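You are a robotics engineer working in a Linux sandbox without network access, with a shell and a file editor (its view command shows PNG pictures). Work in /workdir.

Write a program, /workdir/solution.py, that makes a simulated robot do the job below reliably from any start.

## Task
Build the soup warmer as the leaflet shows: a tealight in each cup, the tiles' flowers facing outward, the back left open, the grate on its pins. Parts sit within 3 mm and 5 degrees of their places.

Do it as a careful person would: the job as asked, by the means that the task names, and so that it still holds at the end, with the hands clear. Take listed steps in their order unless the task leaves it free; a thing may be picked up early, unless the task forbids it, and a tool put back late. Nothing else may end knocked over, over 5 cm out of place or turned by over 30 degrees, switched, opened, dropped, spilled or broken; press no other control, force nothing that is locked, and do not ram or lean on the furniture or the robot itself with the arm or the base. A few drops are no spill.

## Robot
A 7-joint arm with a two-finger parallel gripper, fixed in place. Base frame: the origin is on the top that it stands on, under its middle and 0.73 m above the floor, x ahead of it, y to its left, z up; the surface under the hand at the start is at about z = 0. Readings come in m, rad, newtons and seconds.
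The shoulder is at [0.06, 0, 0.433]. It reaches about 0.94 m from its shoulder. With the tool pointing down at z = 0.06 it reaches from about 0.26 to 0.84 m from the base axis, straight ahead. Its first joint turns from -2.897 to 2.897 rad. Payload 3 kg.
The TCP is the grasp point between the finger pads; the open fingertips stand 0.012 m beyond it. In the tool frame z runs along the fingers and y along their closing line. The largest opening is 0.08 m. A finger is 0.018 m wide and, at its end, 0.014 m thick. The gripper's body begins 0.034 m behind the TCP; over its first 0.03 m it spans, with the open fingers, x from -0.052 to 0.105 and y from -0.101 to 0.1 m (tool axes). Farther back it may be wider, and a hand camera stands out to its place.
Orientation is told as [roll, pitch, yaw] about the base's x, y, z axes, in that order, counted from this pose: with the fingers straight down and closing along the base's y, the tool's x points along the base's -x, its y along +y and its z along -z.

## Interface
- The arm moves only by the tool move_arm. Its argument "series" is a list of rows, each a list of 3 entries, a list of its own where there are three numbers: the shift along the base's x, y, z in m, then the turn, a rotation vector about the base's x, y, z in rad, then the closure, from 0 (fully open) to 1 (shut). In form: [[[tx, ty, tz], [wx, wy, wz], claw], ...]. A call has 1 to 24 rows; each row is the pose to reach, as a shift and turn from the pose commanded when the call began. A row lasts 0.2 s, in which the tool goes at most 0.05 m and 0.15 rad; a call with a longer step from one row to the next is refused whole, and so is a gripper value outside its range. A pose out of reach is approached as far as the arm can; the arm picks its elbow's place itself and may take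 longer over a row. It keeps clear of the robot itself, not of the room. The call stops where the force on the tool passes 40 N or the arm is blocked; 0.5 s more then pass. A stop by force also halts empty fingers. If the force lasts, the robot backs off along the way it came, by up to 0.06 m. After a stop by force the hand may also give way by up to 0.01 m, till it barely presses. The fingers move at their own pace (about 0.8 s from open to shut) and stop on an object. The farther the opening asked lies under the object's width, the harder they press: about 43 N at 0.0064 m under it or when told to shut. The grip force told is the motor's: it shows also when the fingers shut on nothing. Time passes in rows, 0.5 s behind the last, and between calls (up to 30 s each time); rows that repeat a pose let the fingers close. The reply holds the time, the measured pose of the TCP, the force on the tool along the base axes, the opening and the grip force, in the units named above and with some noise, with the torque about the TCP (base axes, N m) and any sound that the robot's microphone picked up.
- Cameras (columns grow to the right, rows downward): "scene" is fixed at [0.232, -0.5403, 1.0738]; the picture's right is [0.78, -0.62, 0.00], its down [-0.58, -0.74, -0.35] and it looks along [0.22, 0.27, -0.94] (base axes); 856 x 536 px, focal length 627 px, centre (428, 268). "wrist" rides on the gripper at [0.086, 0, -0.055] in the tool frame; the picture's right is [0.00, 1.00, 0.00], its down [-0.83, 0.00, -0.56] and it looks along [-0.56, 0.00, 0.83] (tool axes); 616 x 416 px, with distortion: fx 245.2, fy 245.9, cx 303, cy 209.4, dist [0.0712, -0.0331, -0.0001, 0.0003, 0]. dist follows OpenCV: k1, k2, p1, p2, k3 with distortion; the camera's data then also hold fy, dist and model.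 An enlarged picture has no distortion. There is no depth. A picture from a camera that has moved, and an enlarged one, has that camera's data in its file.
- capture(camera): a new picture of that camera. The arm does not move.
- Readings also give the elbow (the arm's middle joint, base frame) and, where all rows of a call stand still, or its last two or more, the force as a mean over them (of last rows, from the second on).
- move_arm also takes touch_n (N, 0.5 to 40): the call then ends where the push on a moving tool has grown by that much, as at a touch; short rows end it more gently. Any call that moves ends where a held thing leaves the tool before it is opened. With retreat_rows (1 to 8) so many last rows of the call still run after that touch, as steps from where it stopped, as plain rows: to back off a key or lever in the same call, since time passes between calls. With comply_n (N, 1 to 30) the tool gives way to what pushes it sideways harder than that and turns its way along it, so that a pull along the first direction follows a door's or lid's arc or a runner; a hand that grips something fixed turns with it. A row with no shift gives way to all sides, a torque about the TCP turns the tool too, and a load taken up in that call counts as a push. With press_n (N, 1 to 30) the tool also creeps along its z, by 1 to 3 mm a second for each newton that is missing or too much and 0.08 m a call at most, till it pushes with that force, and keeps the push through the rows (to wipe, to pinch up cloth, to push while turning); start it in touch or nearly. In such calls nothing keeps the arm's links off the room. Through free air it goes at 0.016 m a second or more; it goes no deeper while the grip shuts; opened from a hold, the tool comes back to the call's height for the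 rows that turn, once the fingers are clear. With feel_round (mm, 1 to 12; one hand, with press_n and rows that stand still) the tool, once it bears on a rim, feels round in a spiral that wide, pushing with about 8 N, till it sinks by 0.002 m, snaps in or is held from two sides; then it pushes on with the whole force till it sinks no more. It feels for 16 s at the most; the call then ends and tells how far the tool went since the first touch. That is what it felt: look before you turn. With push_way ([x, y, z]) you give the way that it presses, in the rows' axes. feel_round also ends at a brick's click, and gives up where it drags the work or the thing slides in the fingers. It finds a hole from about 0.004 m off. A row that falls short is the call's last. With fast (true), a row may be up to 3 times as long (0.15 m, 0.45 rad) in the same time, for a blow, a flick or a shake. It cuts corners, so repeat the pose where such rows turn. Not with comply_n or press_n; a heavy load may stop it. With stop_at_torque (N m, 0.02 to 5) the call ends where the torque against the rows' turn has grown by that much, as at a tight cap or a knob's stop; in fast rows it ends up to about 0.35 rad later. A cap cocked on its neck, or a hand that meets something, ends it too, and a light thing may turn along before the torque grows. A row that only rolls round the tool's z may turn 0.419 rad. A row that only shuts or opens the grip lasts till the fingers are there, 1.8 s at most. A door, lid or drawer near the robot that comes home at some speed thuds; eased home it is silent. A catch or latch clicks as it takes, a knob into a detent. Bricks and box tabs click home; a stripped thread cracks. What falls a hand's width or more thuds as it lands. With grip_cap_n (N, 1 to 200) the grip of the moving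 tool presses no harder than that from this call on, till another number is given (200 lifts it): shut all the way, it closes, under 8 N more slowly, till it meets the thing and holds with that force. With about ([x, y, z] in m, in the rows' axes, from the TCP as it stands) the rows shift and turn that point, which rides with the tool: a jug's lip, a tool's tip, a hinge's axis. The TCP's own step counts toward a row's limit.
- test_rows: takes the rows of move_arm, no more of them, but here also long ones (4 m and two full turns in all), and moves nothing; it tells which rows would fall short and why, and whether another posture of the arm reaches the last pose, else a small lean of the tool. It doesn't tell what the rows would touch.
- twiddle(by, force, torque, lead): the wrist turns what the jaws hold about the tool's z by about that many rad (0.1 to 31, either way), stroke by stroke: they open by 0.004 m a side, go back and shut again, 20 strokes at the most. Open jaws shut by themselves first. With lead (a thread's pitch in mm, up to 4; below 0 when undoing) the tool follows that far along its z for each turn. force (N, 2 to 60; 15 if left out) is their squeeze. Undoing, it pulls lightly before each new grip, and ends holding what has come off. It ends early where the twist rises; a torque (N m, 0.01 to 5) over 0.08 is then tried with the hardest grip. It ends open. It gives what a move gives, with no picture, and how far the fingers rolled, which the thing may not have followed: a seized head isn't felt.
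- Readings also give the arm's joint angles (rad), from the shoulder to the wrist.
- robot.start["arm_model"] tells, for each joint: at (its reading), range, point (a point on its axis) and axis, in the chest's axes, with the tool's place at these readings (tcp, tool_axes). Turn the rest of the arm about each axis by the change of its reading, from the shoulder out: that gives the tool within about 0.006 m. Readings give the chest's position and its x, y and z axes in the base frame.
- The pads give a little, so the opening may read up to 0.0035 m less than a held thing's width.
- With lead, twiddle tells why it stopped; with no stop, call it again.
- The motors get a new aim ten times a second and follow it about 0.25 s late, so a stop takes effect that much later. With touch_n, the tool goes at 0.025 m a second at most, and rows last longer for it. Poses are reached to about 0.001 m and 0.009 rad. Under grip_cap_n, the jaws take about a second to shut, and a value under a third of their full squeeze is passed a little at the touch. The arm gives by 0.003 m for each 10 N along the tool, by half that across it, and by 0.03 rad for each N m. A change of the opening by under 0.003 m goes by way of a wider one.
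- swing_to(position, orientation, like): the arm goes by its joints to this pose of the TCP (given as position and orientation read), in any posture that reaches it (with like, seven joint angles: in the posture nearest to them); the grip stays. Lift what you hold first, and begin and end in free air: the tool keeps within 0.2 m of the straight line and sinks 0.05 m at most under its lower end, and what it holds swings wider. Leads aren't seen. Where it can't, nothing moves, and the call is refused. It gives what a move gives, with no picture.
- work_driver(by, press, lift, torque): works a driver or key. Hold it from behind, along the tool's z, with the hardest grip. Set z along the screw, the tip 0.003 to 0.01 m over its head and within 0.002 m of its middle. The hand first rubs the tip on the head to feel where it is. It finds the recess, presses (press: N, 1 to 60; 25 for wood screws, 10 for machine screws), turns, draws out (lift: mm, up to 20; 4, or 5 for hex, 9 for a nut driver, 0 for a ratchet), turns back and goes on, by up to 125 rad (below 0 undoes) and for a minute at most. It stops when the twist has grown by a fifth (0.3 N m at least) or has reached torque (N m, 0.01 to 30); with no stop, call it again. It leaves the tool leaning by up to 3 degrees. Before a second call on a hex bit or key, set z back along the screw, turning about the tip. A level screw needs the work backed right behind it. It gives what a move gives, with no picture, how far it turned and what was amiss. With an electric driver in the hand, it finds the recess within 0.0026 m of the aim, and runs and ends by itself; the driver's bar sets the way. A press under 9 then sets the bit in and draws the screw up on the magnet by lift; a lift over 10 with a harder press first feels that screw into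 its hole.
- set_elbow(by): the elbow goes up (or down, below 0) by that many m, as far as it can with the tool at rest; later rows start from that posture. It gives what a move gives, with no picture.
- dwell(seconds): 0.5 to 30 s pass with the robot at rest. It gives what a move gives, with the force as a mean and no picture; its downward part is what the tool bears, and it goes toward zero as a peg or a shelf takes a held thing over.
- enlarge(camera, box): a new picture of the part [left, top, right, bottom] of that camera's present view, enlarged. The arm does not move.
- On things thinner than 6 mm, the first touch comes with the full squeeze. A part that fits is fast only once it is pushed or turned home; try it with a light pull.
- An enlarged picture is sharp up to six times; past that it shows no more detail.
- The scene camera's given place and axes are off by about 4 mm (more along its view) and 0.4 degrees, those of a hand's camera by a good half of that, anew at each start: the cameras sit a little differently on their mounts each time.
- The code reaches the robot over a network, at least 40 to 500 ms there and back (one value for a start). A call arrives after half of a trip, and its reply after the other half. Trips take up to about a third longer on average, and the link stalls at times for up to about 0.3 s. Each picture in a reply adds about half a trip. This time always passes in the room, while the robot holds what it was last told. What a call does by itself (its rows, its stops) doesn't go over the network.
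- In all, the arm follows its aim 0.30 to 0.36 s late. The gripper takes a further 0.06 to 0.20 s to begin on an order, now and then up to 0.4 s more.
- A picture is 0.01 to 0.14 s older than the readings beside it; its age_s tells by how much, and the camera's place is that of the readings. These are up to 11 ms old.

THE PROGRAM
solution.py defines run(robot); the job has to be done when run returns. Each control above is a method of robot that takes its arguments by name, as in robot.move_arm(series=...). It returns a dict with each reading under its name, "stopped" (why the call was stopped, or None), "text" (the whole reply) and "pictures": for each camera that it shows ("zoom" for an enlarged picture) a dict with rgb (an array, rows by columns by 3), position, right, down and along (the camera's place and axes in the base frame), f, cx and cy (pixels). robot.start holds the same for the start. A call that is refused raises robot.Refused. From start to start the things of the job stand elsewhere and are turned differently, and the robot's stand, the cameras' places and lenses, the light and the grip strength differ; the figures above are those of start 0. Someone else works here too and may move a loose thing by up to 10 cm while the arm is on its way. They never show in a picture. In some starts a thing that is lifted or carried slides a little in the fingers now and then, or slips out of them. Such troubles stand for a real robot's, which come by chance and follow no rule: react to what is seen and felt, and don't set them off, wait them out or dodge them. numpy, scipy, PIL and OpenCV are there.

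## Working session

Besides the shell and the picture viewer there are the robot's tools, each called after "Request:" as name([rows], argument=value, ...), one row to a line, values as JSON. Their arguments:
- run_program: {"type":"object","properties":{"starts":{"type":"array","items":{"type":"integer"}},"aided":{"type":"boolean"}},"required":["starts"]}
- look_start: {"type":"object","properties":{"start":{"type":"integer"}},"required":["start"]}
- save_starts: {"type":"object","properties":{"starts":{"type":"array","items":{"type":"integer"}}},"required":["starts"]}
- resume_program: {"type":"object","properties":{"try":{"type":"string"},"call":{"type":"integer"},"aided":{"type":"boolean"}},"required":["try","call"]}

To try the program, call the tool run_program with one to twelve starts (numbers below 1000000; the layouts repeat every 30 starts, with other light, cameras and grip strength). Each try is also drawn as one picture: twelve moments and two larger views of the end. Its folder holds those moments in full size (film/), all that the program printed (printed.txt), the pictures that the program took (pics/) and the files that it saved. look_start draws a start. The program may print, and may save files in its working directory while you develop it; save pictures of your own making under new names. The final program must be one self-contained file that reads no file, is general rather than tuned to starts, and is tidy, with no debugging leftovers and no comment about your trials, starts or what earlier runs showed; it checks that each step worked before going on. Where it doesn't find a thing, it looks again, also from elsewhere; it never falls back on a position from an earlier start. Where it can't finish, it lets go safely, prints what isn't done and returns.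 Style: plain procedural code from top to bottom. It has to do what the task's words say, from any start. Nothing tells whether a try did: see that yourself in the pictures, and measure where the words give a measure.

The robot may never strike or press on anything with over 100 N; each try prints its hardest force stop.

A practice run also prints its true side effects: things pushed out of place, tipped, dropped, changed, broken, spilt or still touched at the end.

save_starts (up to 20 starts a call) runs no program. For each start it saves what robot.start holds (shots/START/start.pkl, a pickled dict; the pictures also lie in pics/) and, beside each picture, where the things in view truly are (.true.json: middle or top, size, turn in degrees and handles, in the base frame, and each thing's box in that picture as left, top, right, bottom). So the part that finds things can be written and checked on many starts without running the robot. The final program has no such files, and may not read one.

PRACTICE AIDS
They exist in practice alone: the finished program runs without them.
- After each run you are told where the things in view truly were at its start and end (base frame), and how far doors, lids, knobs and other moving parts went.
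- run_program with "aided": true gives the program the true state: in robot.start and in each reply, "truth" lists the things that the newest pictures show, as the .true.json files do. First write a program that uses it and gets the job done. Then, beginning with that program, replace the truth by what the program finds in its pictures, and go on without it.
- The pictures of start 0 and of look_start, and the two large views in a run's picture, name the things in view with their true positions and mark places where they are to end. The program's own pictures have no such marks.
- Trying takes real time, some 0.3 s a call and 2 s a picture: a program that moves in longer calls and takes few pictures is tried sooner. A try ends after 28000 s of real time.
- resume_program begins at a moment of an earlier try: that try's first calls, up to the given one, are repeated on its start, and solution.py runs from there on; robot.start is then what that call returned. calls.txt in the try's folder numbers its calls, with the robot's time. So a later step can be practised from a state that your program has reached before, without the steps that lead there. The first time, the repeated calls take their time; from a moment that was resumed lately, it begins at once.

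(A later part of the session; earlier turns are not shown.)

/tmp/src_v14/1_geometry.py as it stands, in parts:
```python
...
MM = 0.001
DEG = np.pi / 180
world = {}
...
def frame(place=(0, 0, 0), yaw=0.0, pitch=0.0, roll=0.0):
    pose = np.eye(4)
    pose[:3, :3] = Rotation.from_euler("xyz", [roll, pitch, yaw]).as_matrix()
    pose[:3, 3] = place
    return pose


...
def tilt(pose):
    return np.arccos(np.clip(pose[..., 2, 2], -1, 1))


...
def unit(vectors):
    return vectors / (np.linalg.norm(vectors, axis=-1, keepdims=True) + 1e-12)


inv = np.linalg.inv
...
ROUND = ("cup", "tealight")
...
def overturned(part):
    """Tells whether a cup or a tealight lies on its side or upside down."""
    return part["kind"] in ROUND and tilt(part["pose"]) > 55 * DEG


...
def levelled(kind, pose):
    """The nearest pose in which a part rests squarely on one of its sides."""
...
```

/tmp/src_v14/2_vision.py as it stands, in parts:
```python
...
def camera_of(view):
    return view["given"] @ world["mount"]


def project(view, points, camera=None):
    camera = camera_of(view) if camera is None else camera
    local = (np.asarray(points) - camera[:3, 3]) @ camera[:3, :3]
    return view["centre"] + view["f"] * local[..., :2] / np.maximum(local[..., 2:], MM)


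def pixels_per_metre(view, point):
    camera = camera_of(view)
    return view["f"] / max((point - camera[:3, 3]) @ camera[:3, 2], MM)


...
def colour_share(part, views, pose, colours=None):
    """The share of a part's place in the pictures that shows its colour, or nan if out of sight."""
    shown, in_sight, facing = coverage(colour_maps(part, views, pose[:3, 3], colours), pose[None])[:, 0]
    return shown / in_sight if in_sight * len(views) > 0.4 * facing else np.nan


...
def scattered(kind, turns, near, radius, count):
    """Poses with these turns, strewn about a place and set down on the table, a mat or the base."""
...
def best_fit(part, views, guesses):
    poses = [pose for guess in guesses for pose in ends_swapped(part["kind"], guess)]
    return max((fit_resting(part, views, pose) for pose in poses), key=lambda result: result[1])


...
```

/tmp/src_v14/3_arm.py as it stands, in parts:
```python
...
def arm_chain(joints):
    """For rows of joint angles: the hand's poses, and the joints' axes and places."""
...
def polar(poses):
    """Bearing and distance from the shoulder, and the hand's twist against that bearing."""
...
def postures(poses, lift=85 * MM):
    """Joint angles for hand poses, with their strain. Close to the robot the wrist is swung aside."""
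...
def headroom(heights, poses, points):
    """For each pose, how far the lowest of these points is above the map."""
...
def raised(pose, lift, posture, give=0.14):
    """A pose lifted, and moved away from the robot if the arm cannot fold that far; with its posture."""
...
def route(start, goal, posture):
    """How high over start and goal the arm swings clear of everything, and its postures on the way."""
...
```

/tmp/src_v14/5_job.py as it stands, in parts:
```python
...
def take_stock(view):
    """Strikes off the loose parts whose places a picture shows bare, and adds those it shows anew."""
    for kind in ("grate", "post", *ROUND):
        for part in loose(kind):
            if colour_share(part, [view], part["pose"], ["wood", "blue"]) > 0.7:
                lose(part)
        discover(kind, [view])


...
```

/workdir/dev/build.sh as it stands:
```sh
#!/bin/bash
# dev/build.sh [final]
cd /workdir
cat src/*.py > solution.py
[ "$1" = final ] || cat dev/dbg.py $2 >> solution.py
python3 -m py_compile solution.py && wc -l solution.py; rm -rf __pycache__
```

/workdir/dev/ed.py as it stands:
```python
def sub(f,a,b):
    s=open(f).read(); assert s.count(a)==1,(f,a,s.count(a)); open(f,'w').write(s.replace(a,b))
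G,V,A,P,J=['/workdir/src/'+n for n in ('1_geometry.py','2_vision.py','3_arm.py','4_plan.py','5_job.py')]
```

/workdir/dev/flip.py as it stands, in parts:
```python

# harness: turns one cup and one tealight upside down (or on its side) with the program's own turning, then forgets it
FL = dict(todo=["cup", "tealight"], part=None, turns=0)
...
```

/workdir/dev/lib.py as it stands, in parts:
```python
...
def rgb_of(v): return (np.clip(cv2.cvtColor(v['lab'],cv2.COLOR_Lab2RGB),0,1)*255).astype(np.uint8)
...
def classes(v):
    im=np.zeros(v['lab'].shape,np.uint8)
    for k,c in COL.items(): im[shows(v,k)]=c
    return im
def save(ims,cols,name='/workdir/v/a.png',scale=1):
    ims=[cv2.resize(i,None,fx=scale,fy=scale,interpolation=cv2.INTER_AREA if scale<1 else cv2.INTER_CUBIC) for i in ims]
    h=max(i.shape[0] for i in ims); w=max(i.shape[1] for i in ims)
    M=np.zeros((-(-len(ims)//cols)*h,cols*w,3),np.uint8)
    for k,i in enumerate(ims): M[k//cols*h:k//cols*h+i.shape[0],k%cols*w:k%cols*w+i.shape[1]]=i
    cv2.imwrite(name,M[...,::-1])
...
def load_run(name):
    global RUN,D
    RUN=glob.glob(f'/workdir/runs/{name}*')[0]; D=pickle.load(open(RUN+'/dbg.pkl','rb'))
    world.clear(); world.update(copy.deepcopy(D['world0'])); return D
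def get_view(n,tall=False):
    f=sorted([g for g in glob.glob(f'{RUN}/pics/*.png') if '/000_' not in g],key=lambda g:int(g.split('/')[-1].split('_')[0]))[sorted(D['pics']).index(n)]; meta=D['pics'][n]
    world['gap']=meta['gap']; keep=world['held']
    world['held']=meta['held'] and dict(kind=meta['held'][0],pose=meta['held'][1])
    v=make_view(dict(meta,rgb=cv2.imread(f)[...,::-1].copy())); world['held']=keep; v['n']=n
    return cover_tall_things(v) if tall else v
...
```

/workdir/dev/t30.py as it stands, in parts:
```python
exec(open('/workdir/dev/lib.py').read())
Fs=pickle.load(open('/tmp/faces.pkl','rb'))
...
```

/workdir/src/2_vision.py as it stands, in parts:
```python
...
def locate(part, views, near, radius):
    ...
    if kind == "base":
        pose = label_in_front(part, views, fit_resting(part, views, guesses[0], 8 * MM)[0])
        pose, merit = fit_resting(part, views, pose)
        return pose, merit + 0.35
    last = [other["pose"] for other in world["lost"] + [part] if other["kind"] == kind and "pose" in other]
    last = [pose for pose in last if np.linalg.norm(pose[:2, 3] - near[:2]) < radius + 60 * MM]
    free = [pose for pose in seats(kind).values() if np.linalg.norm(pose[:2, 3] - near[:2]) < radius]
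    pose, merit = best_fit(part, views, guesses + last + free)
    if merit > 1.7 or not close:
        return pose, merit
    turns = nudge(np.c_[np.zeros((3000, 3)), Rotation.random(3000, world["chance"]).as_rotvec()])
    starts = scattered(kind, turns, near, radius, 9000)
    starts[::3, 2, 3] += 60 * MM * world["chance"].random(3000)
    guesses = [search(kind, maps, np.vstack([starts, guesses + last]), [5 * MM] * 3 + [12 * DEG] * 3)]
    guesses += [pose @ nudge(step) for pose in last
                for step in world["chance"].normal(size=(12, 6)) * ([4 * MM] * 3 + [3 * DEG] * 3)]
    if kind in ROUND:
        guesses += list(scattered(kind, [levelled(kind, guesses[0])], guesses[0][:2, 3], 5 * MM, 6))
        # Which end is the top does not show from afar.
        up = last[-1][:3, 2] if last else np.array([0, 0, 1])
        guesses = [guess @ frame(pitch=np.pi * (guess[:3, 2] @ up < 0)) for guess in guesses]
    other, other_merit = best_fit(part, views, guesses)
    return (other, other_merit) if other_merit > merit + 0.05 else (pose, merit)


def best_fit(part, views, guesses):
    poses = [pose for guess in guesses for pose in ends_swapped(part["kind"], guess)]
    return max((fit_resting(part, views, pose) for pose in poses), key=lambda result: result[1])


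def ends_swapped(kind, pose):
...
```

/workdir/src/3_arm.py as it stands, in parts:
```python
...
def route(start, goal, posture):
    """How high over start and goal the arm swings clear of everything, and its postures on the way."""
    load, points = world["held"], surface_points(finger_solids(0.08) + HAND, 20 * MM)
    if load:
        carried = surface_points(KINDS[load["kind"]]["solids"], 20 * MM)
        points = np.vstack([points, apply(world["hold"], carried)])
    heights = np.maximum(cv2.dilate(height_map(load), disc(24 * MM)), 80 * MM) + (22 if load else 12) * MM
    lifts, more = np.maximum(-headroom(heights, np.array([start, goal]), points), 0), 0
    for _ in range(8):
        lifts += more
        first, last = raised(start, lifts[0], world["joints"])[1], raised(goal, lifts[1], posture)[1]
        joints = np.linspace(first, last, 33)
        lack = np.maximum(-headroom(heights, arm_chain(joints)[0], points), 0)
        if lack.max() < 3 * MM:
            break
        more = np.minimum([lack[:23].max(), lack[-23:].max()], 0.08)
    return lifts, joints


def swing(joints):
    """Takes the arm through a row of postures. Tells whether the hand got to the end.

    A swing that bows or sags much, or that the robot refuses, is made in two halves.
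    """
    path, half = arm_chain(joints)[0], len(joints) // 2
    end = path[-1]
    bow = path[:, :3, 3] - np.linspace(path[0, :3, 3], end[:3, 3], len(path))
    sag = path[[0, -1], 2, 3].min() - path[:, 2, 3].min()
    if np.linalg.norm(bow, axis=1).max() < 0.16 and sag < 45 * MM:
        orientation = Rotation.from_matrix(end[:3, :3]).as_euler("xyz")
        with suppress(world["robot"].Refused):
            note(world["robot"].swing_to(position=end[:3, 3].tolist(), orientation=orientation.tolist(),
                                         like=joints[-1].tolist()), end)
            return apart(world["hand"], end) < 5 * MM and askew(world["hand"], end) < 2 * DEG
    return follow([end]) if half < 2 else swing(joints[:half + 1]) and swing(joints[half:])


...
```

```bash
cd /workdir; cat > /tmp/t1.py <<'EOF'
exec(open('/workdir/dev/lib.py').read())
load_run('034_start241')
ks=[k for k,F in enumerate(D['fits']) if F['kind']=='tealight' and 88<=F['n']<=140]
world['mount']=D['fits'][ks[0]]['mount']
print(sorted(n for n in D['pics'] if 88<=n<=140))
ims=[]
part=dict(kind='tealight')
pose=frame((0.395,-0.375,0.019),yaw=86.5*DEG,pitch=90*DEG)
for n in sorted(n for n in D['pics'] if 88<=n<=140 and not 95<=n<=110):
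    v=get_view(n)
    c=project(v,pose[:3,3]); h=0.05*pixels_per_metre(v,pose[:3,3]); size=220; sc=size/(2*h)
    M=np.array([[sc,0,size/2-sc*c[0]],[0,sc,size/2-sc*c[1]]])
    a=cv2.warpAffine(rgb_of(v),M,(size,size),flags=cv2.INTER_CUBIC); b=cv2.warpAffine(classes(v),M,(size,size),flags=cv2.INTER_NEAREST)
    cv2.putText(a,str(n),(3,14),0,0.5,(255,0,0),1)
    ims.append(np.vstack([a,b]))
    print(n, [(round(float(colour_share(part,[v],p)),2), round(float(colour_share(part,[v],p,['wood','blue'])),2), round(float(unit(camera_of(v)[:3,3]-p[:3,3])@p[:3,2]),2)) for p in (pose,pose@frame(pitch=np.pi))])
save(ims,5)
EOF
python3 /tmp/t1.py
```

```text
[90, 93, 96, 98, 104, 105, 107, 110, 115, 119, 123, 126, 129, 133, 137, 140]
90 [(0.3, 0.64, 0.51), (0.66, 0.23, -0.51)]
93 [(0.76, 0.15, 0.01), (0.76, 0.14, -0.01)]
115 [(0.64, 0.22, -0.2), (0.48, 0.38, 0.2)]
119 [(0.22, 0.74, 0.72), (0.66, 0.25, -0.72)]
123 [(0.29, 0.65, 0.55), (0.66, 0.22, -0.55)]
126 [(0.72, 0.18, 0.06), (0.79, 0.12, -0.06)]
129 [(0.65, 0.21, -0.21), (0.48, 0.39, 0.21)]
133 [(0.22, 0.74, 0.72), (0.66, 0.25, -0.72)]
137 [(0.29, 0.65, 0.55), (0.66, 0.22, -0.55)]
140 [(0.71, 0.19, 0.07), (0.79, 0.12, -0.07)]
```

View /workdir/v/a.png

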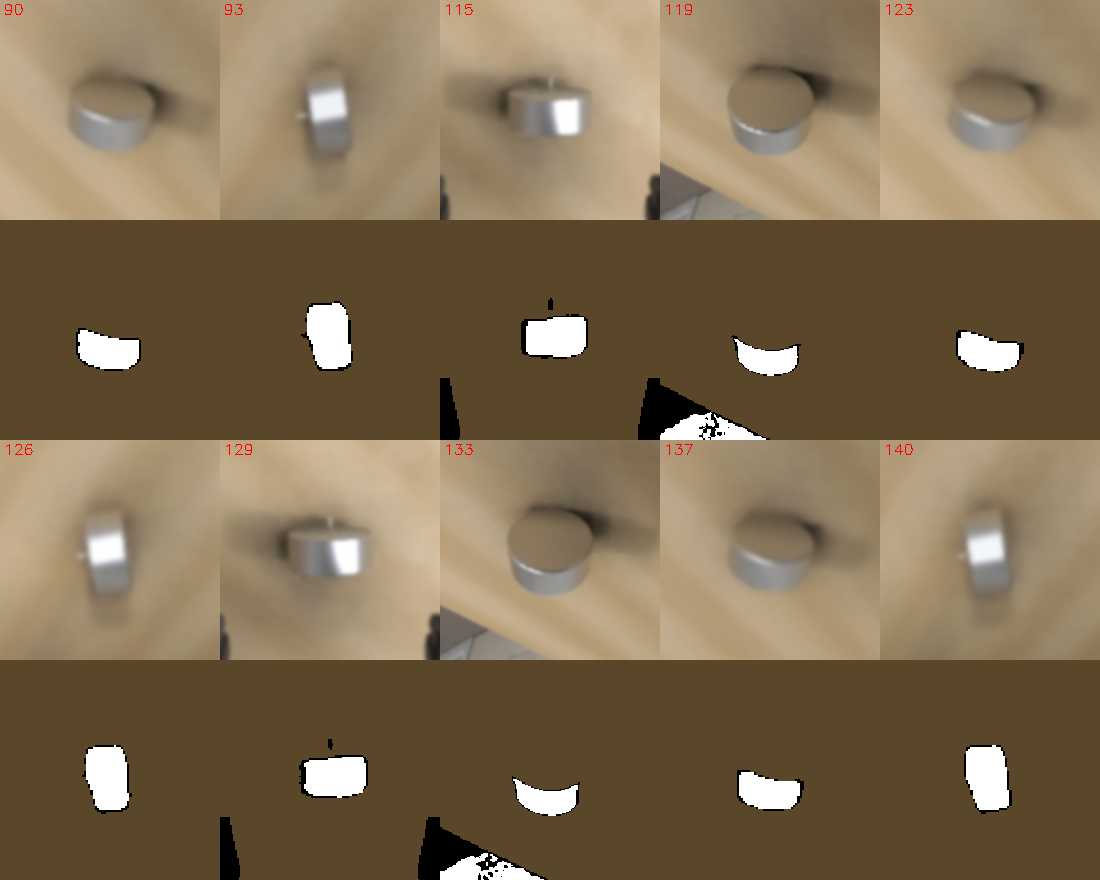

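```bash
cd /workdir; grep -v -E 'fit#|lower f' runs/034_start295/log.txt | awk '$1>=84 && $1<=135' | cut -c1-230; cat runs/034_start295/printed.txt | tail -8 | cut -c1-400; ls runs/034_start295
```

```text
 88   MOVE {'touch_n': 4} z24.9 F [0.3, 0.4, 1.4] T [-0.03, 0.01, 0.0] gap 0.0365 stopped in row 18: touch
 89 FORGET
 89 LOSE tealight (437.2 -369.8 108.0 y-0.0 t0.0)
 89  LOOK_AROUND [ 437.18 -369.78]
 97 DISCOVER tealight [94, 97] ['(416.5 -348.3 8.0 y0.5 t0.1)E(-0.5 0.7 0.0 y0 t180)'] doubts []
 97 CHOOSE tealight cost 20.0 part (416.5 -348.3 8.0 y0.5 t0.1) hand (416.5 -348.3 19.0 y-89.5 t0.1) -> (464.6 -40.7 49.5 y-45.0 t0.0)  t217 [-0.96  0.32  0.13  2.48  0.15  0.26 -0.83]
103   ENDS tealight flipped facing 0.70 (416.8 -348.3 8.1 y0.5 t0.2) E(-0.2 0.7 0.1 y0 t180)
103  SIGHT False gap 48.9
103 PICK_UP False gap 48.9
103 CHOOSE tealight cost 21.2 part (636.1 -218.9 16.0 y-1.1 t0.1) hand (633.8 -218.8 29.3 y-1.1 t19.1) -> (464.0 -42.9 51.7 y75.0 t19.0)  t229 [-0.78  0.72  0.01  2.27  0.02  0.15  0.78]
109   ENDS tealight kept facing 0.46 (636.0 -218.7 16.0 y-1.1 t0.1) E(0.0 0.3 0.0 y0 t0)
111 PICK_UP True gap 36.6
116 HOLD#39 tealight True 0.93 [ 0.7   0.49 -0.14] [ 0.24  0.01 -0.06] E(0.2 1.1 -0.2 y0 t1)
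118  HOLD#40 tealight True 0.93 [-0.26  0.2   0.16] [ 0.06 -0.02 -0.01] E(-0.4 0.3 0.4 y0 t0)
119   MOVE {'touch_n': 12} z49.2 F [-0.6, 1.6, 8.0] T [-0.02, 0.1, -0.05] gap 0.0366 
121 SEAT tealight 1
121 CHOOSE tealight cost 55.5 part (416.8 -348.3 8.1 y0.5 t179.8) hand (418.2 -353.5 16.7 y-74.5 t49.8) -> (417.3 -342.4 30.2 y-86.8 t32.8) SPOT t269 [-0.96  0.52  0.69  2.66  0.08  0.09 -1.73]
125   LOSE post (363.3 -141.7 36.7 y83.4 t0.1)
125   DISCOVER post [125] ['(306.8 -151.6 10.0 y-173.5 t90.0)E(-0.2 0.4 0.0 y0 t90)'] doubts []
127   ENDS tealight kept facing -1.00 (417.2 -348.8 5.4 y0.5 t180.0) E(0.2 0.2 -2.6 y0 t180)
127  SIGHT False gap 48.8
127 PICK_UP False gap 48.8
127 CHOOSE tealight cost 58.1 part (417.2 -348.8 5.4 y0.5 t180.0) hand (417.2 -352.4 17.3 y90.5 t30.0) -> (416.8 -338.9 29.0 y93.2 t51.2) SPOT t294 [-0.98  1.05  0.1   1.54  0.22  1.39  0.27]
133   ENDS tealight kept facing -0.29 (416.7 -348.6 8.2 y0.5 t179.4) E(-0.3 0.4 0.2 y0 t180)
135 PICK_UP True gap 36.7
135 SET_DOWN
  File "solution.py", line 1795, in build
    plan = None if unseen else choose(kind)
                               ~~~~~~^^^^^^
  File "solution.py", line 1984, in choose
    if DBG["n"] > 260: raise RuntimeError("cap")
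                       ^^^^^^^^^^^^^^^^^^^^^^^^^
RuntimeError: cap

calls.txt
dbg.pkl
film
film.png
log.txt
pics
printed.txt
solution.py
```

```bash
cd /workdir; cat > /tmp/t2.py <<'EOF'
exec(open('/workdir/dev/lib.py').read())
load_run('034_start295')
for n in sorted(D['tr']):
    ts=[t for t in D['tr'][n] or [] if 'post' in t['name'] and np.linalg.norm(np.array(t['centre'][:2])-[0.363,-0.142])<0.12]
    if ts: print(n,[(np.round(np.array(t['centre'])*1000).tolist(),t['tilt']) for t in ts])
for n,k,r in D['moves']:
    if 100<=n<=130: print(n,'swing' if 'like' in k else 'rows%d'%len(k['series']),np.array(r['position'])*1000,np.array(r['orientation'])/DEG,np.round(r['joint angles'],2).tolist(),r['force'])
EOF
python3 /tmp/t2.py
```

```text
6 [([364.0, -142.0, 37.0], 0)]
8 [([364.0, -142.0, 37.0], 0)]
10 [([364.0, -142.0, 37.0], 0)]
12 [([364.0, -142.0, 37.0], 0)]
14 [([364.0, -142.0, 37.0], 0)]
18 [([364.0, -142.0, 37.0], 0)]
20 [([364.0, -142.0, 37.0], 0)]
22 [([364.0, -142.0, 37.0], 0)]
24 [([364.0, -142.0, 37.0], 0)]
27 [([364.0, -142.0, 37.0], 0)]
29 [([364.0, -142.0, 37.0], 0)]
35 [([364.0, -142.0, 37.0], 0)]
36 [([364.0, -142.0, 37.0], 0)]
38 [([364.0, -142.0, 37.0], 0)]
41 [([364.0, -142.0, 37.0], 0)]
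79 [([307.0, -152.0, 10.0], 90)]
81 [([307.0, -152.0, 10.0], 90)]
94 [([307.0, -152.0, 10.0], 90)]
97 [([307.0, -152.0, 10.0], 90)]
101 [([307.0, -152.0, 10.0], 90)]
125 [([307.0, -152.0, 10.0], 90)]
127 [([307.0, -152.0, 10.0], 90)]
131 [([307.0, -152.0, 10.0], 90)]
133 [([307.0, -152.0, 10.0], 90)]
140 [([307.0, -152.0, 10.0], 90)]
147 [([307.0, -152.0, 10.0], 90)]
156 [([307.0, -152.0, 10.0], 90)]
160 [([307.0, -152.0, 10.0], 90)]
170 [([307.0, -152.0, 10.0], 90)]
174 [([307.0, -152.0, 10.0], 90)]
183 [([307.0, -152.0, 10.0], 90)]
187 [([307.0, -152.0, 10.0], 90)]
197 [([307.0, -152.0, 10.0], 90)]
201 [([307.0, -152.0, 10.0], 90)]
211 [([307.0, -152.0, 10.0], 90)]
215 [([307.0, -152.0, 10.0], 90)]
225 [([307.0, -152.0, 10.0], 90)]
229 [([307.0, -152.0, 10.0], 90)]
239 [([307.0, -152.0, 10.0], 90)]
243 [([307.0, -152.0, 10.0], 90)]
253 [([307.0, -152.0, 10.0], 90)]
257 [([307.0, -152.0, 10.0], 90)]
268 [([307.0, -152.0, 10.0], 90)]
100 rows3 [ 416.7 -348.    96.2] [ -0.2   0.  -89.3] [-0.77, 0.56, -0.0, 2.34, -0.0, 0.24, 0.79] [0.4, -0.5, -0.1]
102 rows4 [ 415.5 -346.8   40.7] [  0.1   0.4 -89.8] [-0.78, 0.72, 0.0, 2.27, 0.02, 0.15, 0.78] [0.5, 1.1, 0.5]
104 rows5 [ 415.2 -346.7  113. ] [  0.2   0.3 -89.8] [-0.77, 0.51, -0.0, 2.36, 0.03, 0.27, 0.77] [0.3, 0.6, 0.3]
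105 swing [ 634.  -218.6  114.4] [  0.  -19.1  -1. ] [-0.59, 0.71, 0.21, 2.12, 0.03, 0.02, -0.46] [-0.3, 0.3, 0.6]
106 rows3 [ 634.  -218.3  104.3] [  0.  -19.2  -1.1] [-0.59, 0.74, 0.21, 2.11, 0.03, 0.0, -0.46] [0.2, -0.6, 1.0]
108 rows4 [ 633.5 -217.9   48.2] [  0.  -19.2  -1.1] [-0.57, 0.89, 0.19, 2.03, 0.01, -0.07, -0.47] [-0.5, 0.4, 0.0]
110 rows7 [ 634.5 -218.1   29.4] [  0.2 -18.7  -1.2] [-0.57, 0.94, 0.18, 1.99, 0.01, -0.07, -0.47] [-0.6, -0.8, -0.2]
111 rows3 [ 634.4 -218.3   29.3] [ -0.1 -18.5  -1.1] [-0.56, 0.94, 0.17, 1.99, 0.01, -0.07, -0.47] [0.5, 0.2, 0.0]
112 rows5 [ 632.3 -219.2  131.6] [ -0.1 -18.5  -1.1] [-0.59, 0.66, 0.21, 2.14, 0.02, 0.06, -0.45] [0.2, 0.1, -0.6]
113 swing [464.  -42.1 130.4] [ -0.1 -18.9  75. ] [-1.0, 0.47, 0.74, 2.67, 0.13, 0.13, -1.76] [-0.8, 0.1, 0.5]
114 rows3 [465.5 -42.8  99.9] [  0.1 -19.   75. ] [-0.91, 0.57, 0.63, 2.63, 0.1, 0.07, -1.76] [0.0, -0.3, 0.2]
117 rows11 [465.4 -42.3  61.3] [ -0.4 -18.9  75.1] [-0.82, 0.7, 0.53, 2.58, 0.07, -0.02, -1.78] [0.4, -0.5, 0.2]
119 rows9 [464.9 -42.4  49.2] [ -0.3 -18.9  75.2] [-0.8, 0.73, 0.5, 2.56, 0.06, -0.04, -1.78] [-0.6, 1.6, 8.0]
120 rows10 [464.5 -40.9 116.4] [ -0.3 -18.9  75.1] [-0.96, 0.52, 0.69, 2.66, 0.08, 0.09, -1.73] [-0.5, 0.3, 0.6]
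122 rows2 [463.8 -39.7 123.5] [ -0.3 -18.9  75.1] [-0.99, 0.5, 0.71, 2.67, 0.09, 0.1, -1.73] [0.2, -0.6, -0.1]
123 swing [ 418.8 -353.2  263.9] [ -0.2  49.5 -74.8] [-1.01, 0.58, 0.12, 1.72, 0.26, 1.66, 0.34] [0.0, 0.2, 0.0]
124 rows7 [ 418.8 -353.6   96.6] [  0.   50.1 -74.7] [-0.99, 0.91, 0.11, 1.63, 0.23, 1.43, 0.28] [-0.4, -0.1, 0.0]
126 rows4 [ 418.6 -354.4   40.2] [  0.   50.1 -74.2] [-0.98, 1.05, 0.1, 1.54, 0.22, 1.39, 0.26] [0.2, -0.3, 0.4]
128 rows11 [ 418.  -355.6  384.7] [  0.   49.9 -74.2] [-1.01, 0.44, 0.11, 1.62, 0.28, 1.9, 0.38] [-0.3, 0.1, 0.3]
129 swing [ 417.2 -352.4  253.7] [ -0.2 -30.1  90.6] [-1.11, 0.35, 0.23, 2.07, 0.27, 1.16, -2.62] [1.1, -0.3, 0.2]
130 rows7 [ 417.5 -352.9   90.4] [  0.3 -29.9  90.4] [-1.07, 0.71, 0.2, 2.01, 0.24, 0.87, -2.66] [-0.2, 0.1, 0.2]
```

```bash
cd /workdir; grep -v -E 'fit#' runs/034_start295/log.txt | awk '$1>=22 && $1<=80' | cut -c1-200; cat > /tmp/t2.py <<'EOF'
exec(open('/workdir/dev/lib.py').read())
load_run('034_start295')
for n,k,r in D['moves']:
    if 39<=n<=79: print(n,'swing' if 'like' in k else 'rows%d'%len(k['series']),np.array(r['position'])*1000,np.array(r['orientation'])/DEG,np.round(r['joint angles'],2).tolist(),r['force'], 'SOUND' if 'sound' in r['text'] or 'heard' in r['text'] else '')
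EOF
python3 /tmp/t2.py
```

```text
 24 mount [-1.49 -1.77 0.61 | 0.1 0.0 0.1]
 24 parts 13 baE(-0.2 0.2 -0.0 y0 t0) grE(-0.2 0.7 -1.6 y0 t0) poE(-0.4 0.0 -0.4 y-1 t0) poE(-0.7 0.3 -0.3 y2 t0) poE(-0.6 0.3 -0.5 y-4 t0) poE(-1.0 0.4 -0.5 y2 t0) cuE(1.3 0.3 0.1 y0 t0) cuE(0.6 -1.0
 24 CHOOSE cup cost 20.0 part (313.6 -292.0 9.0 y2.8 t0.1) hand (313.6 -292.0 18.5 y92.8 t0.1) -> (464.6 -40.6 36.0 y135.0 t0.0)  t39 [-0.14  0.24  0.06  2.54  0.01  0.48 -3.  ]
 30  lower f6 left -0.4 off [-0.1   0.52] 0.3
 31 PICK_UP True gap 44.2
 36 HOLD#19 cup True 1.00 [-0.74  0.56 -0.37] [ 0.11 -0.2  -0.01] E(-1.2 0.6 -0.0 y0 t0)
 37  lower f6 left -0.1 off [0.77 0.55] 0.3
 38  HOLD#20 cup True 1.00 [-0.12  0.08  0.09] [-0.03 -0.14 -0.  ] E(-1.1 1.1 -0.1 y0 t0)
 39  lower f12 left 1.5 off [-0.18 -0.21] 0.5
 41 SEAT cup 1
 41 CHOOSE cup cost 20.0 part (586.3 -382.7 9.1 y12.0 t0.2) hand (586.3 -382.8 18.6 y57.0 t0.2) -> (425.0 -0.9 36.0 y105.0 t0.0)  t72 [-0.09  0.43 -0.01  2.64 -0.05  0.07 -2.4 ]
 48  lower f6 left -0.0 off [0.57 0.08] 0.4
 49 PICK_UP True gap 44.2
 54 HOLD#25 cup True 0.97 [-0.66  0.57  0.19] [ 0.26  0.22 -0.01] E(-0.8 0.9 -0.5 y0 t1)
 55  lower f6 left 0.1 off [-0.47  0.38] 0.6
 56  HOLD#26 cup True 1.00 [-0.08  0.08  0.05] [ 0.05  0.02 -0.  ] E(-0.4 1.6 0.0 y0 t0)
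 57  lower f12 left 1.5 off [0.08 0.09] 0.2
 59 SEAT cup 0
 59 FAKE tealight 2
 59 CHOOSE tealight cost 55.5 part (575.7 -158.9 16.0 y-4.3 t179.9) hand (572.7 -163.3 24.6 y-124.3 t50.0) -> (417.3 -342.4 30.2 y-86.8 t32.8) SPOT t101 [-0.02  0.38  0.01  2.76 -0.02 -0.   -1.82]
 66   ENDS tealight flipped facing -1.00 (575.7 -159.0 16.3 y-4.3 t179.7) E(-0.3 -0.0 0.3 y0 t0)
 67  lower f6 left -0.0 off [ 0.12 -0.09] 0.4
 68 PICK_UP True gap 36.2
 68 SET_DOWN
 73   MOVE {'touch_n': 4} z26.6 F [0.8, -0.5, 0.8] T [-0.04, -0.01, 0.0] gap 0.0362 stopped in row 19: touch
 73  lower f4 left 14.8 off [-0.23 -0.14] 0.2
 74 CHOOSE tealight cost 9.9 part (415.8 -350.2 19.0 y90.7 t90.0) hand (415.9 -358.0 25.1 y90.7 t30.0) -> (417.5 -346.3 25.2 y76.0 t45.6) SPOT t152 [ 0.04  0.8  -0.5   2.44  0.65 -0.25  0.62]
39 rows7 [463.9 -39.3  35.3] [  0.2   0.6 135.4] [-0.08, 0.67, -0.02, 2.54, -0.04, -0.07, -2.42] [0.2, -1.6, 3.3] 
40 rows10 [463.9 -38.8 103.3] [  0.2   0.6 134.9] [-0.09, 0.43, -0.01, 2.64, -0.05, 0.07, -2.4] [-0.1, -0.2, -0.4] 
42 rows2 [463.7 -38.7 110.4] [  0.2   0.6 134.9] [-0.09, 0.4, -0.01, 2.65, -0.06, 0.09, -2.4] [0.6, 0.0, -0.7] 
43 swing [ 585.8 -382.9  110.7] [ 0.2 -0.2 57. ] [-0.64, 0.8, 0.01, 1.76, -0.01, 0.58, -1.62] [-0.4, -0.7, -0.1] 
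44 rows3 [ 585.9 -381.5   98.4] [ 0.2 -0.1 57.1] [-0.64, 0.83, 0.01, 1.76, -0.01, 0.56, -1.62] [-0.4, -0.3, -0.8] 
46 rows4 [ 584.8 -380.7   41.8] [ 0.1  0.4 56.6] [-0.63, 0.96, 0.0, 1.69, -0.02, 0.5, -1.6] [-0.2, -0.5, 0.5] 
48 rows8 [ 585.8 -381.8   18.5] [-0.3 -0.2 57.1] [-0.64, 1.02, 0.01, 1.65, -0.02, 0.47, -1.62] [-0.6, -0.1, 0.2] 
49 rows3 [ 585.7 -381.8   18.4] [-0.4 -0.2 57.1] [-0.64, 1.02, 0.01, 1.65, -0.02, 0.47, -1.62] [0.9, 0.2, 0.5] 
50 rows5 [ 586.2 -382.6  126.6] [-0.3 -0.2 57.1] [-0.65, 0.76, 0.02, 1.78, -0.02, 0.59, -1.61] [-0.2, -0.6, -0.9] 
51 swing [425.1  -0.6 126.5] [  0.1  -0.3 104.9] [-0.0, 0.29, 0.01, 2.78, 0.03, 0.07, -1.86] [0.4, 0.0, -1.1] 
52 rows4 [423.7   0.4  82.2] [  0.1   0.4 104.9] [0.02, 0.47, -0.02, 2.73, 0.01, -0.06, -1.83] [-0.2, -0.4, -0.3] 
55 rows11 [424.8   0.4  44.4] [ -0.7  -0.3 105.4] [-0.02, 0.62, 0.01, 2.67, -0.01, -0.16, -1.84] [0.2, -0.8, -1.0] 
57 rows7 [425.4   0.2  35.2] [ -0.1  -0.2 104.9] [-0.01, 0.65, 0.01, 2.65, -0.0, -0.16, -1.83] [-0.2, -1.2, 3.2] 
58 rows10 [424.8  -0.6 103.9] [ -0.1  -0.2 104.9] [-0.02, 0.38, 0.01, 2.76, -0.02, -0.0, -1.82] [-0.5, -0.1, -0.3] 
60 rows5 [424.7  -1.1 189.4] [ -0.1  -0.2 104.9] [-0.01, 0.04, 0.0, 2.83, 0.02, 0.27, -1.85] [-0.2, 0.8, -0.6] 
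61 swing [467.3 -56.3 124.9] [17.8  5.5 -6.3] [-0.76, 0.43, 0.51, 2.56, 0.25, 0.36, -0.39] [0.6, -0.5, 0.1] 
62 swing [ 572.1 -162.9  192.4] [   0.4   49.9 -124. ] [-1.51, 0.8, 1.01, 2.28, 0.51, 0.47, 1.04] [0.7, 0.7, 0.8] 
63 rows5 [ 571.8 -162.9  104.8] [  -0.3   49.9 -124.4] [-1.39, 0.99, 0.86, 2.19, 0.48, 0.38, 0.95] [0.3, 0.2, 0.7] 
65 rows4 [ 570.4 -163.2   47.7] [   0.4   50.  -124.3] [-1.34, 1.13, 0.79, 2.11, 0.46, 0.33, 0.88] [0.5, -0.1, -0.1] 
67 rows8 [ 572.7 -163.5   24.9] [   0.4   50.5 -123.9] [-1.32, 1.2, 0.77, 2.06, 0.42, 0.33, 0.87] [0.0, -0.5, -0.4] 
68 rows3 [ 572.6 -163.5   24.9] [   0.4   50.5 -123.9] [-1.32, 1.2, 0.77, 2.06, 0.42, 0.33, 0.87] [0.0, -0.3, 0.0] 
69 rows13 [ 571.2 -162.2  458.3] [   0.3   50.4 -124. ] [-2.24, 0.37, 1.79, 2.23, 0.64, 0.96, 1.35] [-0.6, 0.4, -0.4] 
70 swing [ 365.7 -181.6   56.9] [ -30.7   18.5 -119.7] [-0.43, 0.63, -0.16, 2.34, 0.47, 0.81, 0.98] [-0.1, 0.2, 0.4] 
71 swing [ 415.9 -342.6  469.6] [ -0.3 -29.9 -89.5] [1.27, 0.78, -2.04, 2.44, 0.47, 0.75, 0.5] [-0.7, -0.1, -0.1] 
72 rows13 [ 415.7 -343.6   58.4] [  0.  -30.  -89.4] [-0.05, 0.89, -0.42, 2.38, 0.62, -0.3, 0.65] [0.5, 0.0, -0.4] 
73 rows24 [ 415.7 -342.6   26.6] [  0.  -30.1 -89.3] [-0.09, 0.98, -0.37, 2.32, 0.61, -0.34, 0.68] [0.8, -0.5, 0.8] 
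74 rows10 [ 416.2 -341.9   95.6] [  0.1 -30.1 -89.3] [0.04, 0.8, -0.5, 2.44, 0.65, -0.25, 0.62] [0.8, 0.4, 0.5] 
75 rows4 [ 417.  -340.9  152.7] [  0.1 -30.  -89.4] [0.24, 0.68, -0.7, 2.51, 0.68, -0.13, 0.57] [-1.0, 0.4, -0.6] 
76 swing [ 438.1 -312.8  122.3] [ 9.   1.7 -2.9] [-0.45, 0.51, -0.22, 2.29, 0.46, 0.52, -1.02] [-0.2, -0.2, 0.4] 
77 swing [ 415.5 -357.7  258.7] [  0.  -29.9  90.5] [-1.09, 0.35, 0.2, 2.06, 0.27, 1.17, -2.62] [-0.7, 0.9, 0.5] 
78 rows6 [ 416.1 -357.7  118.3] [  0.1 -29.8  90.9] [-1.06, 0.64, 0.18, 2.02, 0.26, 0.92, -2.68] [0.2, 0.3, 0.1] 
```

```bash
cd /workdir; sed -n '68,72p' runs/034_start295/calls.txt | cut -c1-260; cat > /tmp/t3.py <<'EOF'
import glob,pickle,numpy as np
for d in sorted(glob.glob('/workdir/runs/0[23]*')):
    try: D=pickle.load(open(d+'/dbg.pkl','rb'))
    except Exception: continue
    M=D.get('moves') or []
    low=[(n,np.round(np.array(r['position'])*1000).tolist()) for i,(n,k,r) in enumerate(M) if 'like' in k and r['position'][2]<0.095]
    high=[(n,round(r['position'][2]*1000)) for i,(n,k,r) in enumerate(M) if 'like' not in k and r['position'][2]>0.40 and n>25 and len(k['series'])>7]
    if low or high: print(d[-12:],low,high)
print(len(glob.glob('/workdir/runs/0[23]*/dbg.pkl')))
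EOF
python3 /tmp/t3.py
```

```text
68 129.5 s move_arm
69 133.3 s move_arm
70 137.5 s swing_to
71 141.5 s swing_to
72 144.9 s move_arm
020_start125 [] [(193, 420), (197, 407)]
020_start129 [] [(190, 422), (194, 441)]
026_start227 [] [(166, 441)]
028_start257 [] [(188, 441)]
031_start249 [] [(31, 471)]
034_start295 [(70, [366.0, -182.0, 57.0])] [(69, 458)]
93
```

```bash
cd /workdir; cat > /tmp/e1.py <<'EOF'
exec(open('/workdir/dev/ed.py').read())
sub(A, '''    """How high over start and goal the arm swings clear of everything, and its postures on the way."""
''', '''    """How high over start and goal the arm swings clear of everything, and its postures on the way.

    Where the direct swing dips too low, the way leads through a posture with the hand upright and high.
    """
''')
sub(A, '''    lifts, more = np.maximum(-headroom(heights, np.array([start, goal]), points), 0), 0
    for _ in range(8):
        lifts += more
        first, last = raised(start, lifts[0], world["joints"])[1], raised(goal, lifts[1], posture)[1]
        joints = np.linspace(first, last, 33)
        lack = np.maximum(-headroom(heights, arm_chain(joints)[0], points), 0)
        if lack.max() < 3 * MM:
            break
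        more = np.minimum([lack[:23].max(), lack[-23:].max()], 0.08)
    return lifts, joints
''', '''    ends, tried = np.array([start, goal]), []
    for detour in (False, True):
        lifts = np.maximum(-headroom(heights, ends, points), 0)
        for _ in range(8):
            first, last = raised(start, lifts[0], world["joints"])[1], raised(goal, lifts[1], posture)[1]
            middle = (first + last) / 2
            if detour:
                middle[:6] = polar(ends)[0].mean(), 0, 0, 2.2, 0, 0.95
            joints = np.vstack([np.linspace(first, middle, 17), np.linspace(middle, last, 17)[1:]])
            lack = np.maximum(-headroom(heights, arm_chain(joints)[0], points), 0)
            if lack.max() < 3 * MM:
                return lifts, joints
            tried.append((lack.max(), lifts, joints))
            lifts = lifts + np.minimum([lack[:23].max(), lack[-23:].max()], 0.08)
    return min(tried, key=lambda way: way[0])[1:]
''')
sub(A, '''    A swing that bows or sags much, or that the robot refuses, is made in two halves.
''', '''    A swing that makes a detour, bows or sags much, or that the robot refuses, is made in two halves.
''')
sub(A, '''    if np.linalg.norm(bow, axis=1).max() < 0.16 and sag < 45 * MM:
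''', '''    direct = np.allclose(joints[half], joints[[0, -1]].mean(0))
    if direct and np.linalg.norm(bow, axis=1).max() < 0.16 and sag < 45 * MM:
''')
# the sense of round parts
sub(V, '''    if kind in ROUND:
        guesses += list(scattered(kind, [levelled(kind, guesses[0])], guesses[0][:2, 3], 5 * MM, 6))
        # Which end is the top does not show from afar.
        up = last[-1][:3, 2] if last else np.array([0, 0, 1])
        guesses = [guess @ frame(pitch=np.pi * (guess[:3, 2] @ up < 0)) for guess in guesses]
    other, other_merit = best_fit(part, views, guesses)
    return (other, other_merit) if other_merit > merit + 0.05 else (pose, merit)
''', '''    if kind in ROUND:
        guesses += list(scattered(kind, [levelled(kind, guesses[0])], guesses[0][:2, 3], 5 * MM, 6))
        guesses = [same_way_up(kind, guess, last) for guess in guesses]
    other, other_merit = best_fit(part, views, guesses)
    if other_merit > merit + 0.05:
        pose, merit = other, other_merit
    return same_way_up(kind, pose, last), merit


def same_way_up(kind, pose, last):
    """Which end of a round part is its top does not show from afar, so it is taken to be as it last was."""
    up = last[-1][:3, 2] if last else np.array([0, 0, 1])
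    return pose @ frame(pitch=np.pi) if kind in ROUND and pose[:3, 2] @ up < -0.4 else pose
''')
sub(V, '''    if merit > 1.7 or not close:
        return pose, merit
''', '''    if merit > 1.7 or not close:
        return same_way_up(kind, pose, last), merit
''')
sub(J, '''            if colour_share(part, [view], part["pose"], ["wood", "blue"]) > 0.7:
''', '''            # On its side, a round part mirrors the table.
            if not overturned(part) and colour_share(part, [view], part["pose"], ["wood", "blue"]) > 0.7:
''')
EOF
python3 /tmp/e1.py; cat > /tmp/t4.py <<'EOF'
exec(open('/workdir/dev/lib.py').read())
load_run('034_start295')
st=[s for s in D['states'] if s[0]=='choose' and s[1]==59][-1]
world['parts']=st[4]; part=[p for p in world['parts'] if p['kind']=='tealight' and p['pose'][2,2]<0][0]
M={n:(k,r) for n,k,r in D['moves']}
def H(n): r=M[n][1]; return frame(r['position'],*r['orientation'][::-1])
world.update(held=part,hold=inv(H(68))@part['pose'],joints=np.array(M[68][1]['joint angles']),hand=H(68))
posture=postures(H(73)[None])[0][0]
t=time.time(); lifts,joints=route(H(68),H(72),posture); print(time.time()-t,lifts*1000)
np.set_printoptions(precision=2)
print(joints[::8]); print(arm_chain(joints[::4])[0][:,:3,3]*1000, tilt(arm_chain(joints[::4])[0])/DEG)
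EOF
python3 /tmp/t4.py
```

```text
0.5124773979187012 [103.2  73.1]
[[-1.43  0.96  0.9   2.22  0.46  0.39  0.98]
 [-0.98  0.48  0.45  2.21  0.23  0.67  1.01]
 [-0.54  0.    0.    2.2   0.    0.95  1.04]
 [-0.18  0.36 -0.38  2.37  0.04  0.39  1.07]
 [ 0.18  0.72 -0.75  2.53  0.07 -0.18  1.11]]
[[ 572.6  -163.5   128.11]
 [ 541.56 -186.19  125.82]
 [ 527.71 -225.53  175.54]
 [ 524.08 -257.17  267.79]
 [ 513.11 -270.58  382.02]
 [ 514.31 -279.8   277.59]
 [ 490.32 -291.22  191.3 ]
 [ 451.71 -312.78  139.06]
 [ 415.7  -343.6   131.48]] [50.48 35.7  21.9   9.87  0.49  1.51  7.31 17.02 29.97]
```

```bash
cd /workdir; sed -i 's/DBG\["n"\] > 260/DBG["n"] > 330/' dev/flip.py; (echo 'QUARTERS = (2,)'; echo 'WHICH = lambda p: "cup" if p[1, 3] > 0.1 else "tealight"'; cat dev/flip.py) > /tmp/x.py; dev/build.sh debug /tmp/x.py; grep -n '"cap"' solution.py; awk 'length>110' src/*.py | head
```

```text
2020 solution.py
2000:    if DBG["n"] > 330: raise RuntimeError("cap")
```

Request:
run_program(starts=[241,289,292,295], aided=true)

```text
start 241: the program ran to its end; ended at 481 s after 190 calls; force stops 0; side effects: none; picture: runs/035_start241/film.png
truly, at the start (base frame, m): warmer base middle [0.552, -0.127, 0.011], turned -45.0 degrees; candle cup middle [0.478, -0.406, 0.009], turned -40.0 degrees; tealight middle [0.674, -0.256, 0.016], turned -46.0 degrees; candle cup middle [0.614, -0.496, 0.009], turned 23.0 degrees; tealight middle [0.755, -0.323, 0.016], turned -10.0 degrees; grooved post middle [0.52, -0.289, 0.01], turned 82.0 degrees; grooved post middle [0.603, -0.354, 0.045], turned 81.0 degrees; grooved post middle [0.384, -0.04, 0.045], turned 41.0 degrees; grooved post middle [0.441, -0.179, 0.037], turned 143.0 degrees; flowered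 tile middle [0.773, -0.279, 0.033], turned -46.0 degrees; flowered tile middle [0.806, -0.247, 0.033], turned -46.0 degrees; flowered tile middle [0.84, -0.215, 0.033], turned -46.0 degrees; pot grate middle [0.407, 0.103, 0.021], turned -45.0 degrees; leaflet middle [0.615, 0.193, 0.133], turned -45.0 degrees; parts board middle [0.368, 0.078, 0.011], turned -45.0 degrees
truly, at the end (base frame, m): warmer base middle [0.552, -0.127, 0.011], turned -45.0 degrees; candle cup middle [0.571, -0.147, 0.026], turned -12.0 degrees; tealight middle [0.532, -0.108, 0.035], turned -123.0 degrees; candle cup middle [0.532, -0.108, 0.026], turned 52.0 degrees; tealight middle [0.572, -0.147, 0.035], turned 0.0 degrees; grooved post middle [0.52, -0.289, 0.01], turned 82.0 degrees; grooved post middle [0.603, -0.354, 0.045], turned 81.0 degrees; grooved post middle [0.384, -0.04, 0.045], turned 41.0 degrees; grooved post middle [0.441, -0.179, 0.037], turned 143.0 degrees; flowered tile middle [0.773, -0.279, 0.033], turned -46.0 degrees; flowered tile middle [0.806, -0.247, 0.033], turned -46.0 degrees; flowered tile middle [0.84, -0.215, 0.033], turned -46.0 degrees; pot grate middle [0.407, 0.103, 0.021], turned -45.0 degrees; parts board middle [0.368, 0.078, 0.011], turned -45.0 degrees; leaflet middle [0.615, 0.193, 0.133], turned -45.0 degrees; parts board middle [0.747, -0.303, 0.011], turned -46.0 degrees
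Not done: 4 of 4 posts are not in place.
Not done: 3 of 3 tiles are not in place.
Not done: 1 of 1 grates are not in place.

start 289: the program ran to its end; ended at 517 s after 188 calls; force stops 0; side effects: none; picture: runs/035_start289/film.png
truly, at the start (base frame, m): warmer base middle [0.38, 0.3, 0.011], turned 0.0 degrees; candle cup middle [0.569, 0.13, 0.009], turned 149.0 degrees; tealight middle [0.57, 0.295, 0.016], turned 0.0 degrees; candle cup middle [0.714, 0.121, 0.009], turned 78.0 degrees; tealight middle [0.679, 0.291, 0.016], turned -178.0 degrees; grooved post middle [0.841, 0.225, 0.037], turned -60.0 degrees; grooved post middle [0.826, 0.317, 0.037], turned 162.0 degrees; grooved post middle [0.337, 0.127, 0.037], turned -100.0 degrees; flowered tile middle [0.655, 0.351, 0.033], turned 0.0 degrees; flowered tile middle [0.655, 0.397, 0.033], turned 0.0 degrees; flowered tile middle [0.655, 0.443, 0.033], turned 0.0 degrees; pot grate middle [0.115, 0.36, 0.021], turned 0.0 degrees; parts board middle [0.655, 0.315, 0.011], turned 0.0 degrees
truly, at the end (base frame, m): warmer base middle [0.38, 0.3, 0.011], turned 0.0 degrees; candle cup middle [0.408, 0.3, 0.026], turned 114.0 degrees; tealight middle [0.559, 0.045, 0.008], turned 16.0 degrees; candle cup middle [0.352, 0.3, 0.026], turned 114.0 degrees; tealight middle [0.679, 0.291, 0.016], turned -178.0 degrees; grooved post middle [0.841, 0.225, 0.037], turned -60.0 degrees; grooved post middle [0.826, 0.317, 0.037], turned 162.0 degrees; grooved post middle [0.287, 0.155, 0.01], turned -104.0 degrees; grooved post middle [0.337, 0.127, 0.037], turned -100.0 degrees; flowered tile middle [0.655, 0.351, 0.033], turned 0.0 degrees; flowered tile middle [0.655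, 0.397, 0.033], turned 0.0 degrees; flowered tile middle [0.655, 0.443, 0.033], turned 0.0 degrees; pot grate middle [0.115, 0.36, 0.021], turned 0.0 degrees
Not done: 1 of 2 cups are not in place.
Not done: 2 of 2 tealights are not in place.
Not done: 4 of 4 posts are not in place.
Not done: 3 of 3 tiles are not in place.
Not done: 1 of 1 grates are not in place.

start 292: the program ran to its end; ended at 516 s after 209 calls; force stops 0; side effects: none; picture: runs/035_start292/film.png
truly, at the start (base frame, m): warmer base middle [0.38, 0.3, 0.011], turned 0.0 degrees; candle cup middle [0.548, 0.2, 0.017], turned 116.0 degrees; tealight middle [0.57, 0.295, 0.016], turned 0.0 degrees; candle cup middle [0.667, 0.097, 0.009], turned 119.0 degrees; tealight middle [0.671, 0.297, 0.016], turned -138.0 degrees; grooved post middle [0.816, 0.338, 0.037], turned 167.0 degrees; grooved post middle [0.802, 0.227, 0.037], turned 157.0 degrees; grooved post middle [0.329, 0.125, 0.037], turned 148.0 degrees; grooved post middle [0.259, 0.138, 0.037], turned -93.0 degrees; flowered tile middle [0.655, 0.351, 0.033], turned 0.0 degrees; flowered tile middle [0.655, 0.397, 0.033], turned 0.0 degrees; flowered tile middle [0.655, 0.443, 0.033], turned 0.0 degrees; pot grate middle [0.121, 0.356, 0.021], turned -3.0 degrees; leaflet middle [0.18, 0.572, 0.133], turned 0.0 degrees; parts board middle [0.109, 0.312, 0.011], turned -3.0 degrees
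truly, at the end (base frame, m): warmer base middle [0.379, 0.3, 0.011], turned 0.0 degrees; candle cup middle [0.352, 0.299, 0.026], turned -142.0 degrees; tealight middle [0.407, 0.299, 0.035], turned 8.0 degrees; candle cup middle [0.408, 0.299, 0.026], turned 149.0 degrees; tealight middle [0.559, 0.046, 0.008], turned -81.0 degrees; grooved post middle [0.816, 0.338, 0.037], turned 167.0 degrees; grooved post middle [0.802, 0.227, 0.037], turned 157.0 degrees; grooved post middle [0.329, 0.125, 0.037], turned 148.0 degrees; grooved post middle [0.259, 0.138, 0.037], turned -93.0 degrees; flowered tile middle [0.655, 0.351, 0.033], turned 0.0 degrees; flowered tile middle [0.655, 0.397, 0.033], turned 0.0 degrees; flowered tile middle [0.655, 0.443, 0.033], turned 0.0 degrees; pot grate middle [0.121, 0.356, 0.021], turned -3.0 degrees
Not done: 1 of 2 cups are not in place.
Not done: 1 of 2 tealights are not in place.
Not done: 4 of 4 posts are not in place.
Not done: 3 of 3 tiles are not in place.
Not done: 1 of 1 grates are not in place.

start 295: the program ran to its end; ended at 480 s after 186 calls; force stops 0; side effects: none; picture: runs/035_start295/film.png
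truly, at the start (base frame, m): warmer base middle [0.445, -0.021, 0.011], turned -45.0 degrees; candle cup middle [0.313, -0.291, 0.009], turned 67.0 degrees; tealight middle [0.576, -0.159, 0.016], turned -45.0 degrees; candle cup middle [0.585, -0.383, 0.009], turned 109.0 degrees; tealight middle [0.636, -0.219, 0.016], turned -45.0 degrees; grooved post middle [0.671, -0.248, 0.045], turned 38.0 degrees; grooved post middle [0.815, -0.083, 0.037], turned 106.0 degrees; grooved post middle [0.244, 0.054, 0.045], turned -110.0 degrees; grooved post middle [0.364, -0.142, 0.037], turned -99.0 degrees; flowered tile middle [0.676, -0.18, 0.033], turned -45.0 degrees; flowered tile middle [0.709, -0.147, 0.033], turned -45.0 degrees; flowered tile middle [0.741, -0.115, 0.033], turned -45.0 degrees; pot grate middle [0.277, 0.235, 0.021], turned -45.0 degrees; parts board middle [0.651, -0.205, 0.011], turned -45.0 degrees
truly, at the end (base frame, m): warmer base middle [0.445, -0.021, 0.011], turned -45.0 degrees; candle cup middle [0.465, -0.04, 0.026], turned 105.0 degrees; tealight middle [0.425, -0.001, 0.035], turned -47.0 degrees; candle cup middle [0.426, -0.001, 0.026], turned 160.0 degrees; tealight middle [0.465, -0.04, 0.035], turned 41.0 degrees; grooved post middle [0.671, -0.248, 0.045], turned 38.0 degrees; grooved post middle [0.815, -0.083, 0.037], turned 106.0 degrees; grooved post middle [0.244, 0.054, 0.045], turned -110.0 degrees; grooved post middle [0.364, -0.142, 0.037], turned -99.0 degrees; flowered tile middle [0.676, -0.18, 0.033], turned -45.0 degrees; flowered tile middle [0.709, -0.147, 0.033], turned -45.0 degrees; flowered tile middle [0.741, -0.115, 0.033], turned -45.0 degrees; pot grate middle [0.277, 0.235, 0.021], turned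 -45.0 degrees; leaflet middle [0.496, 0.312, 0.133], turned -45.0 degrees; parts board middle [0.239, 0.21, 0.011], turned -45.0 degrees; parts board middle [0.651, -0.205, 0.011], turned -45.0 degrees
Not done: 4 of 4 posts are not in place.
Not done: 3 of 3 tiles are not in place.
Not done: 1 of 1 grates are not in place.
```

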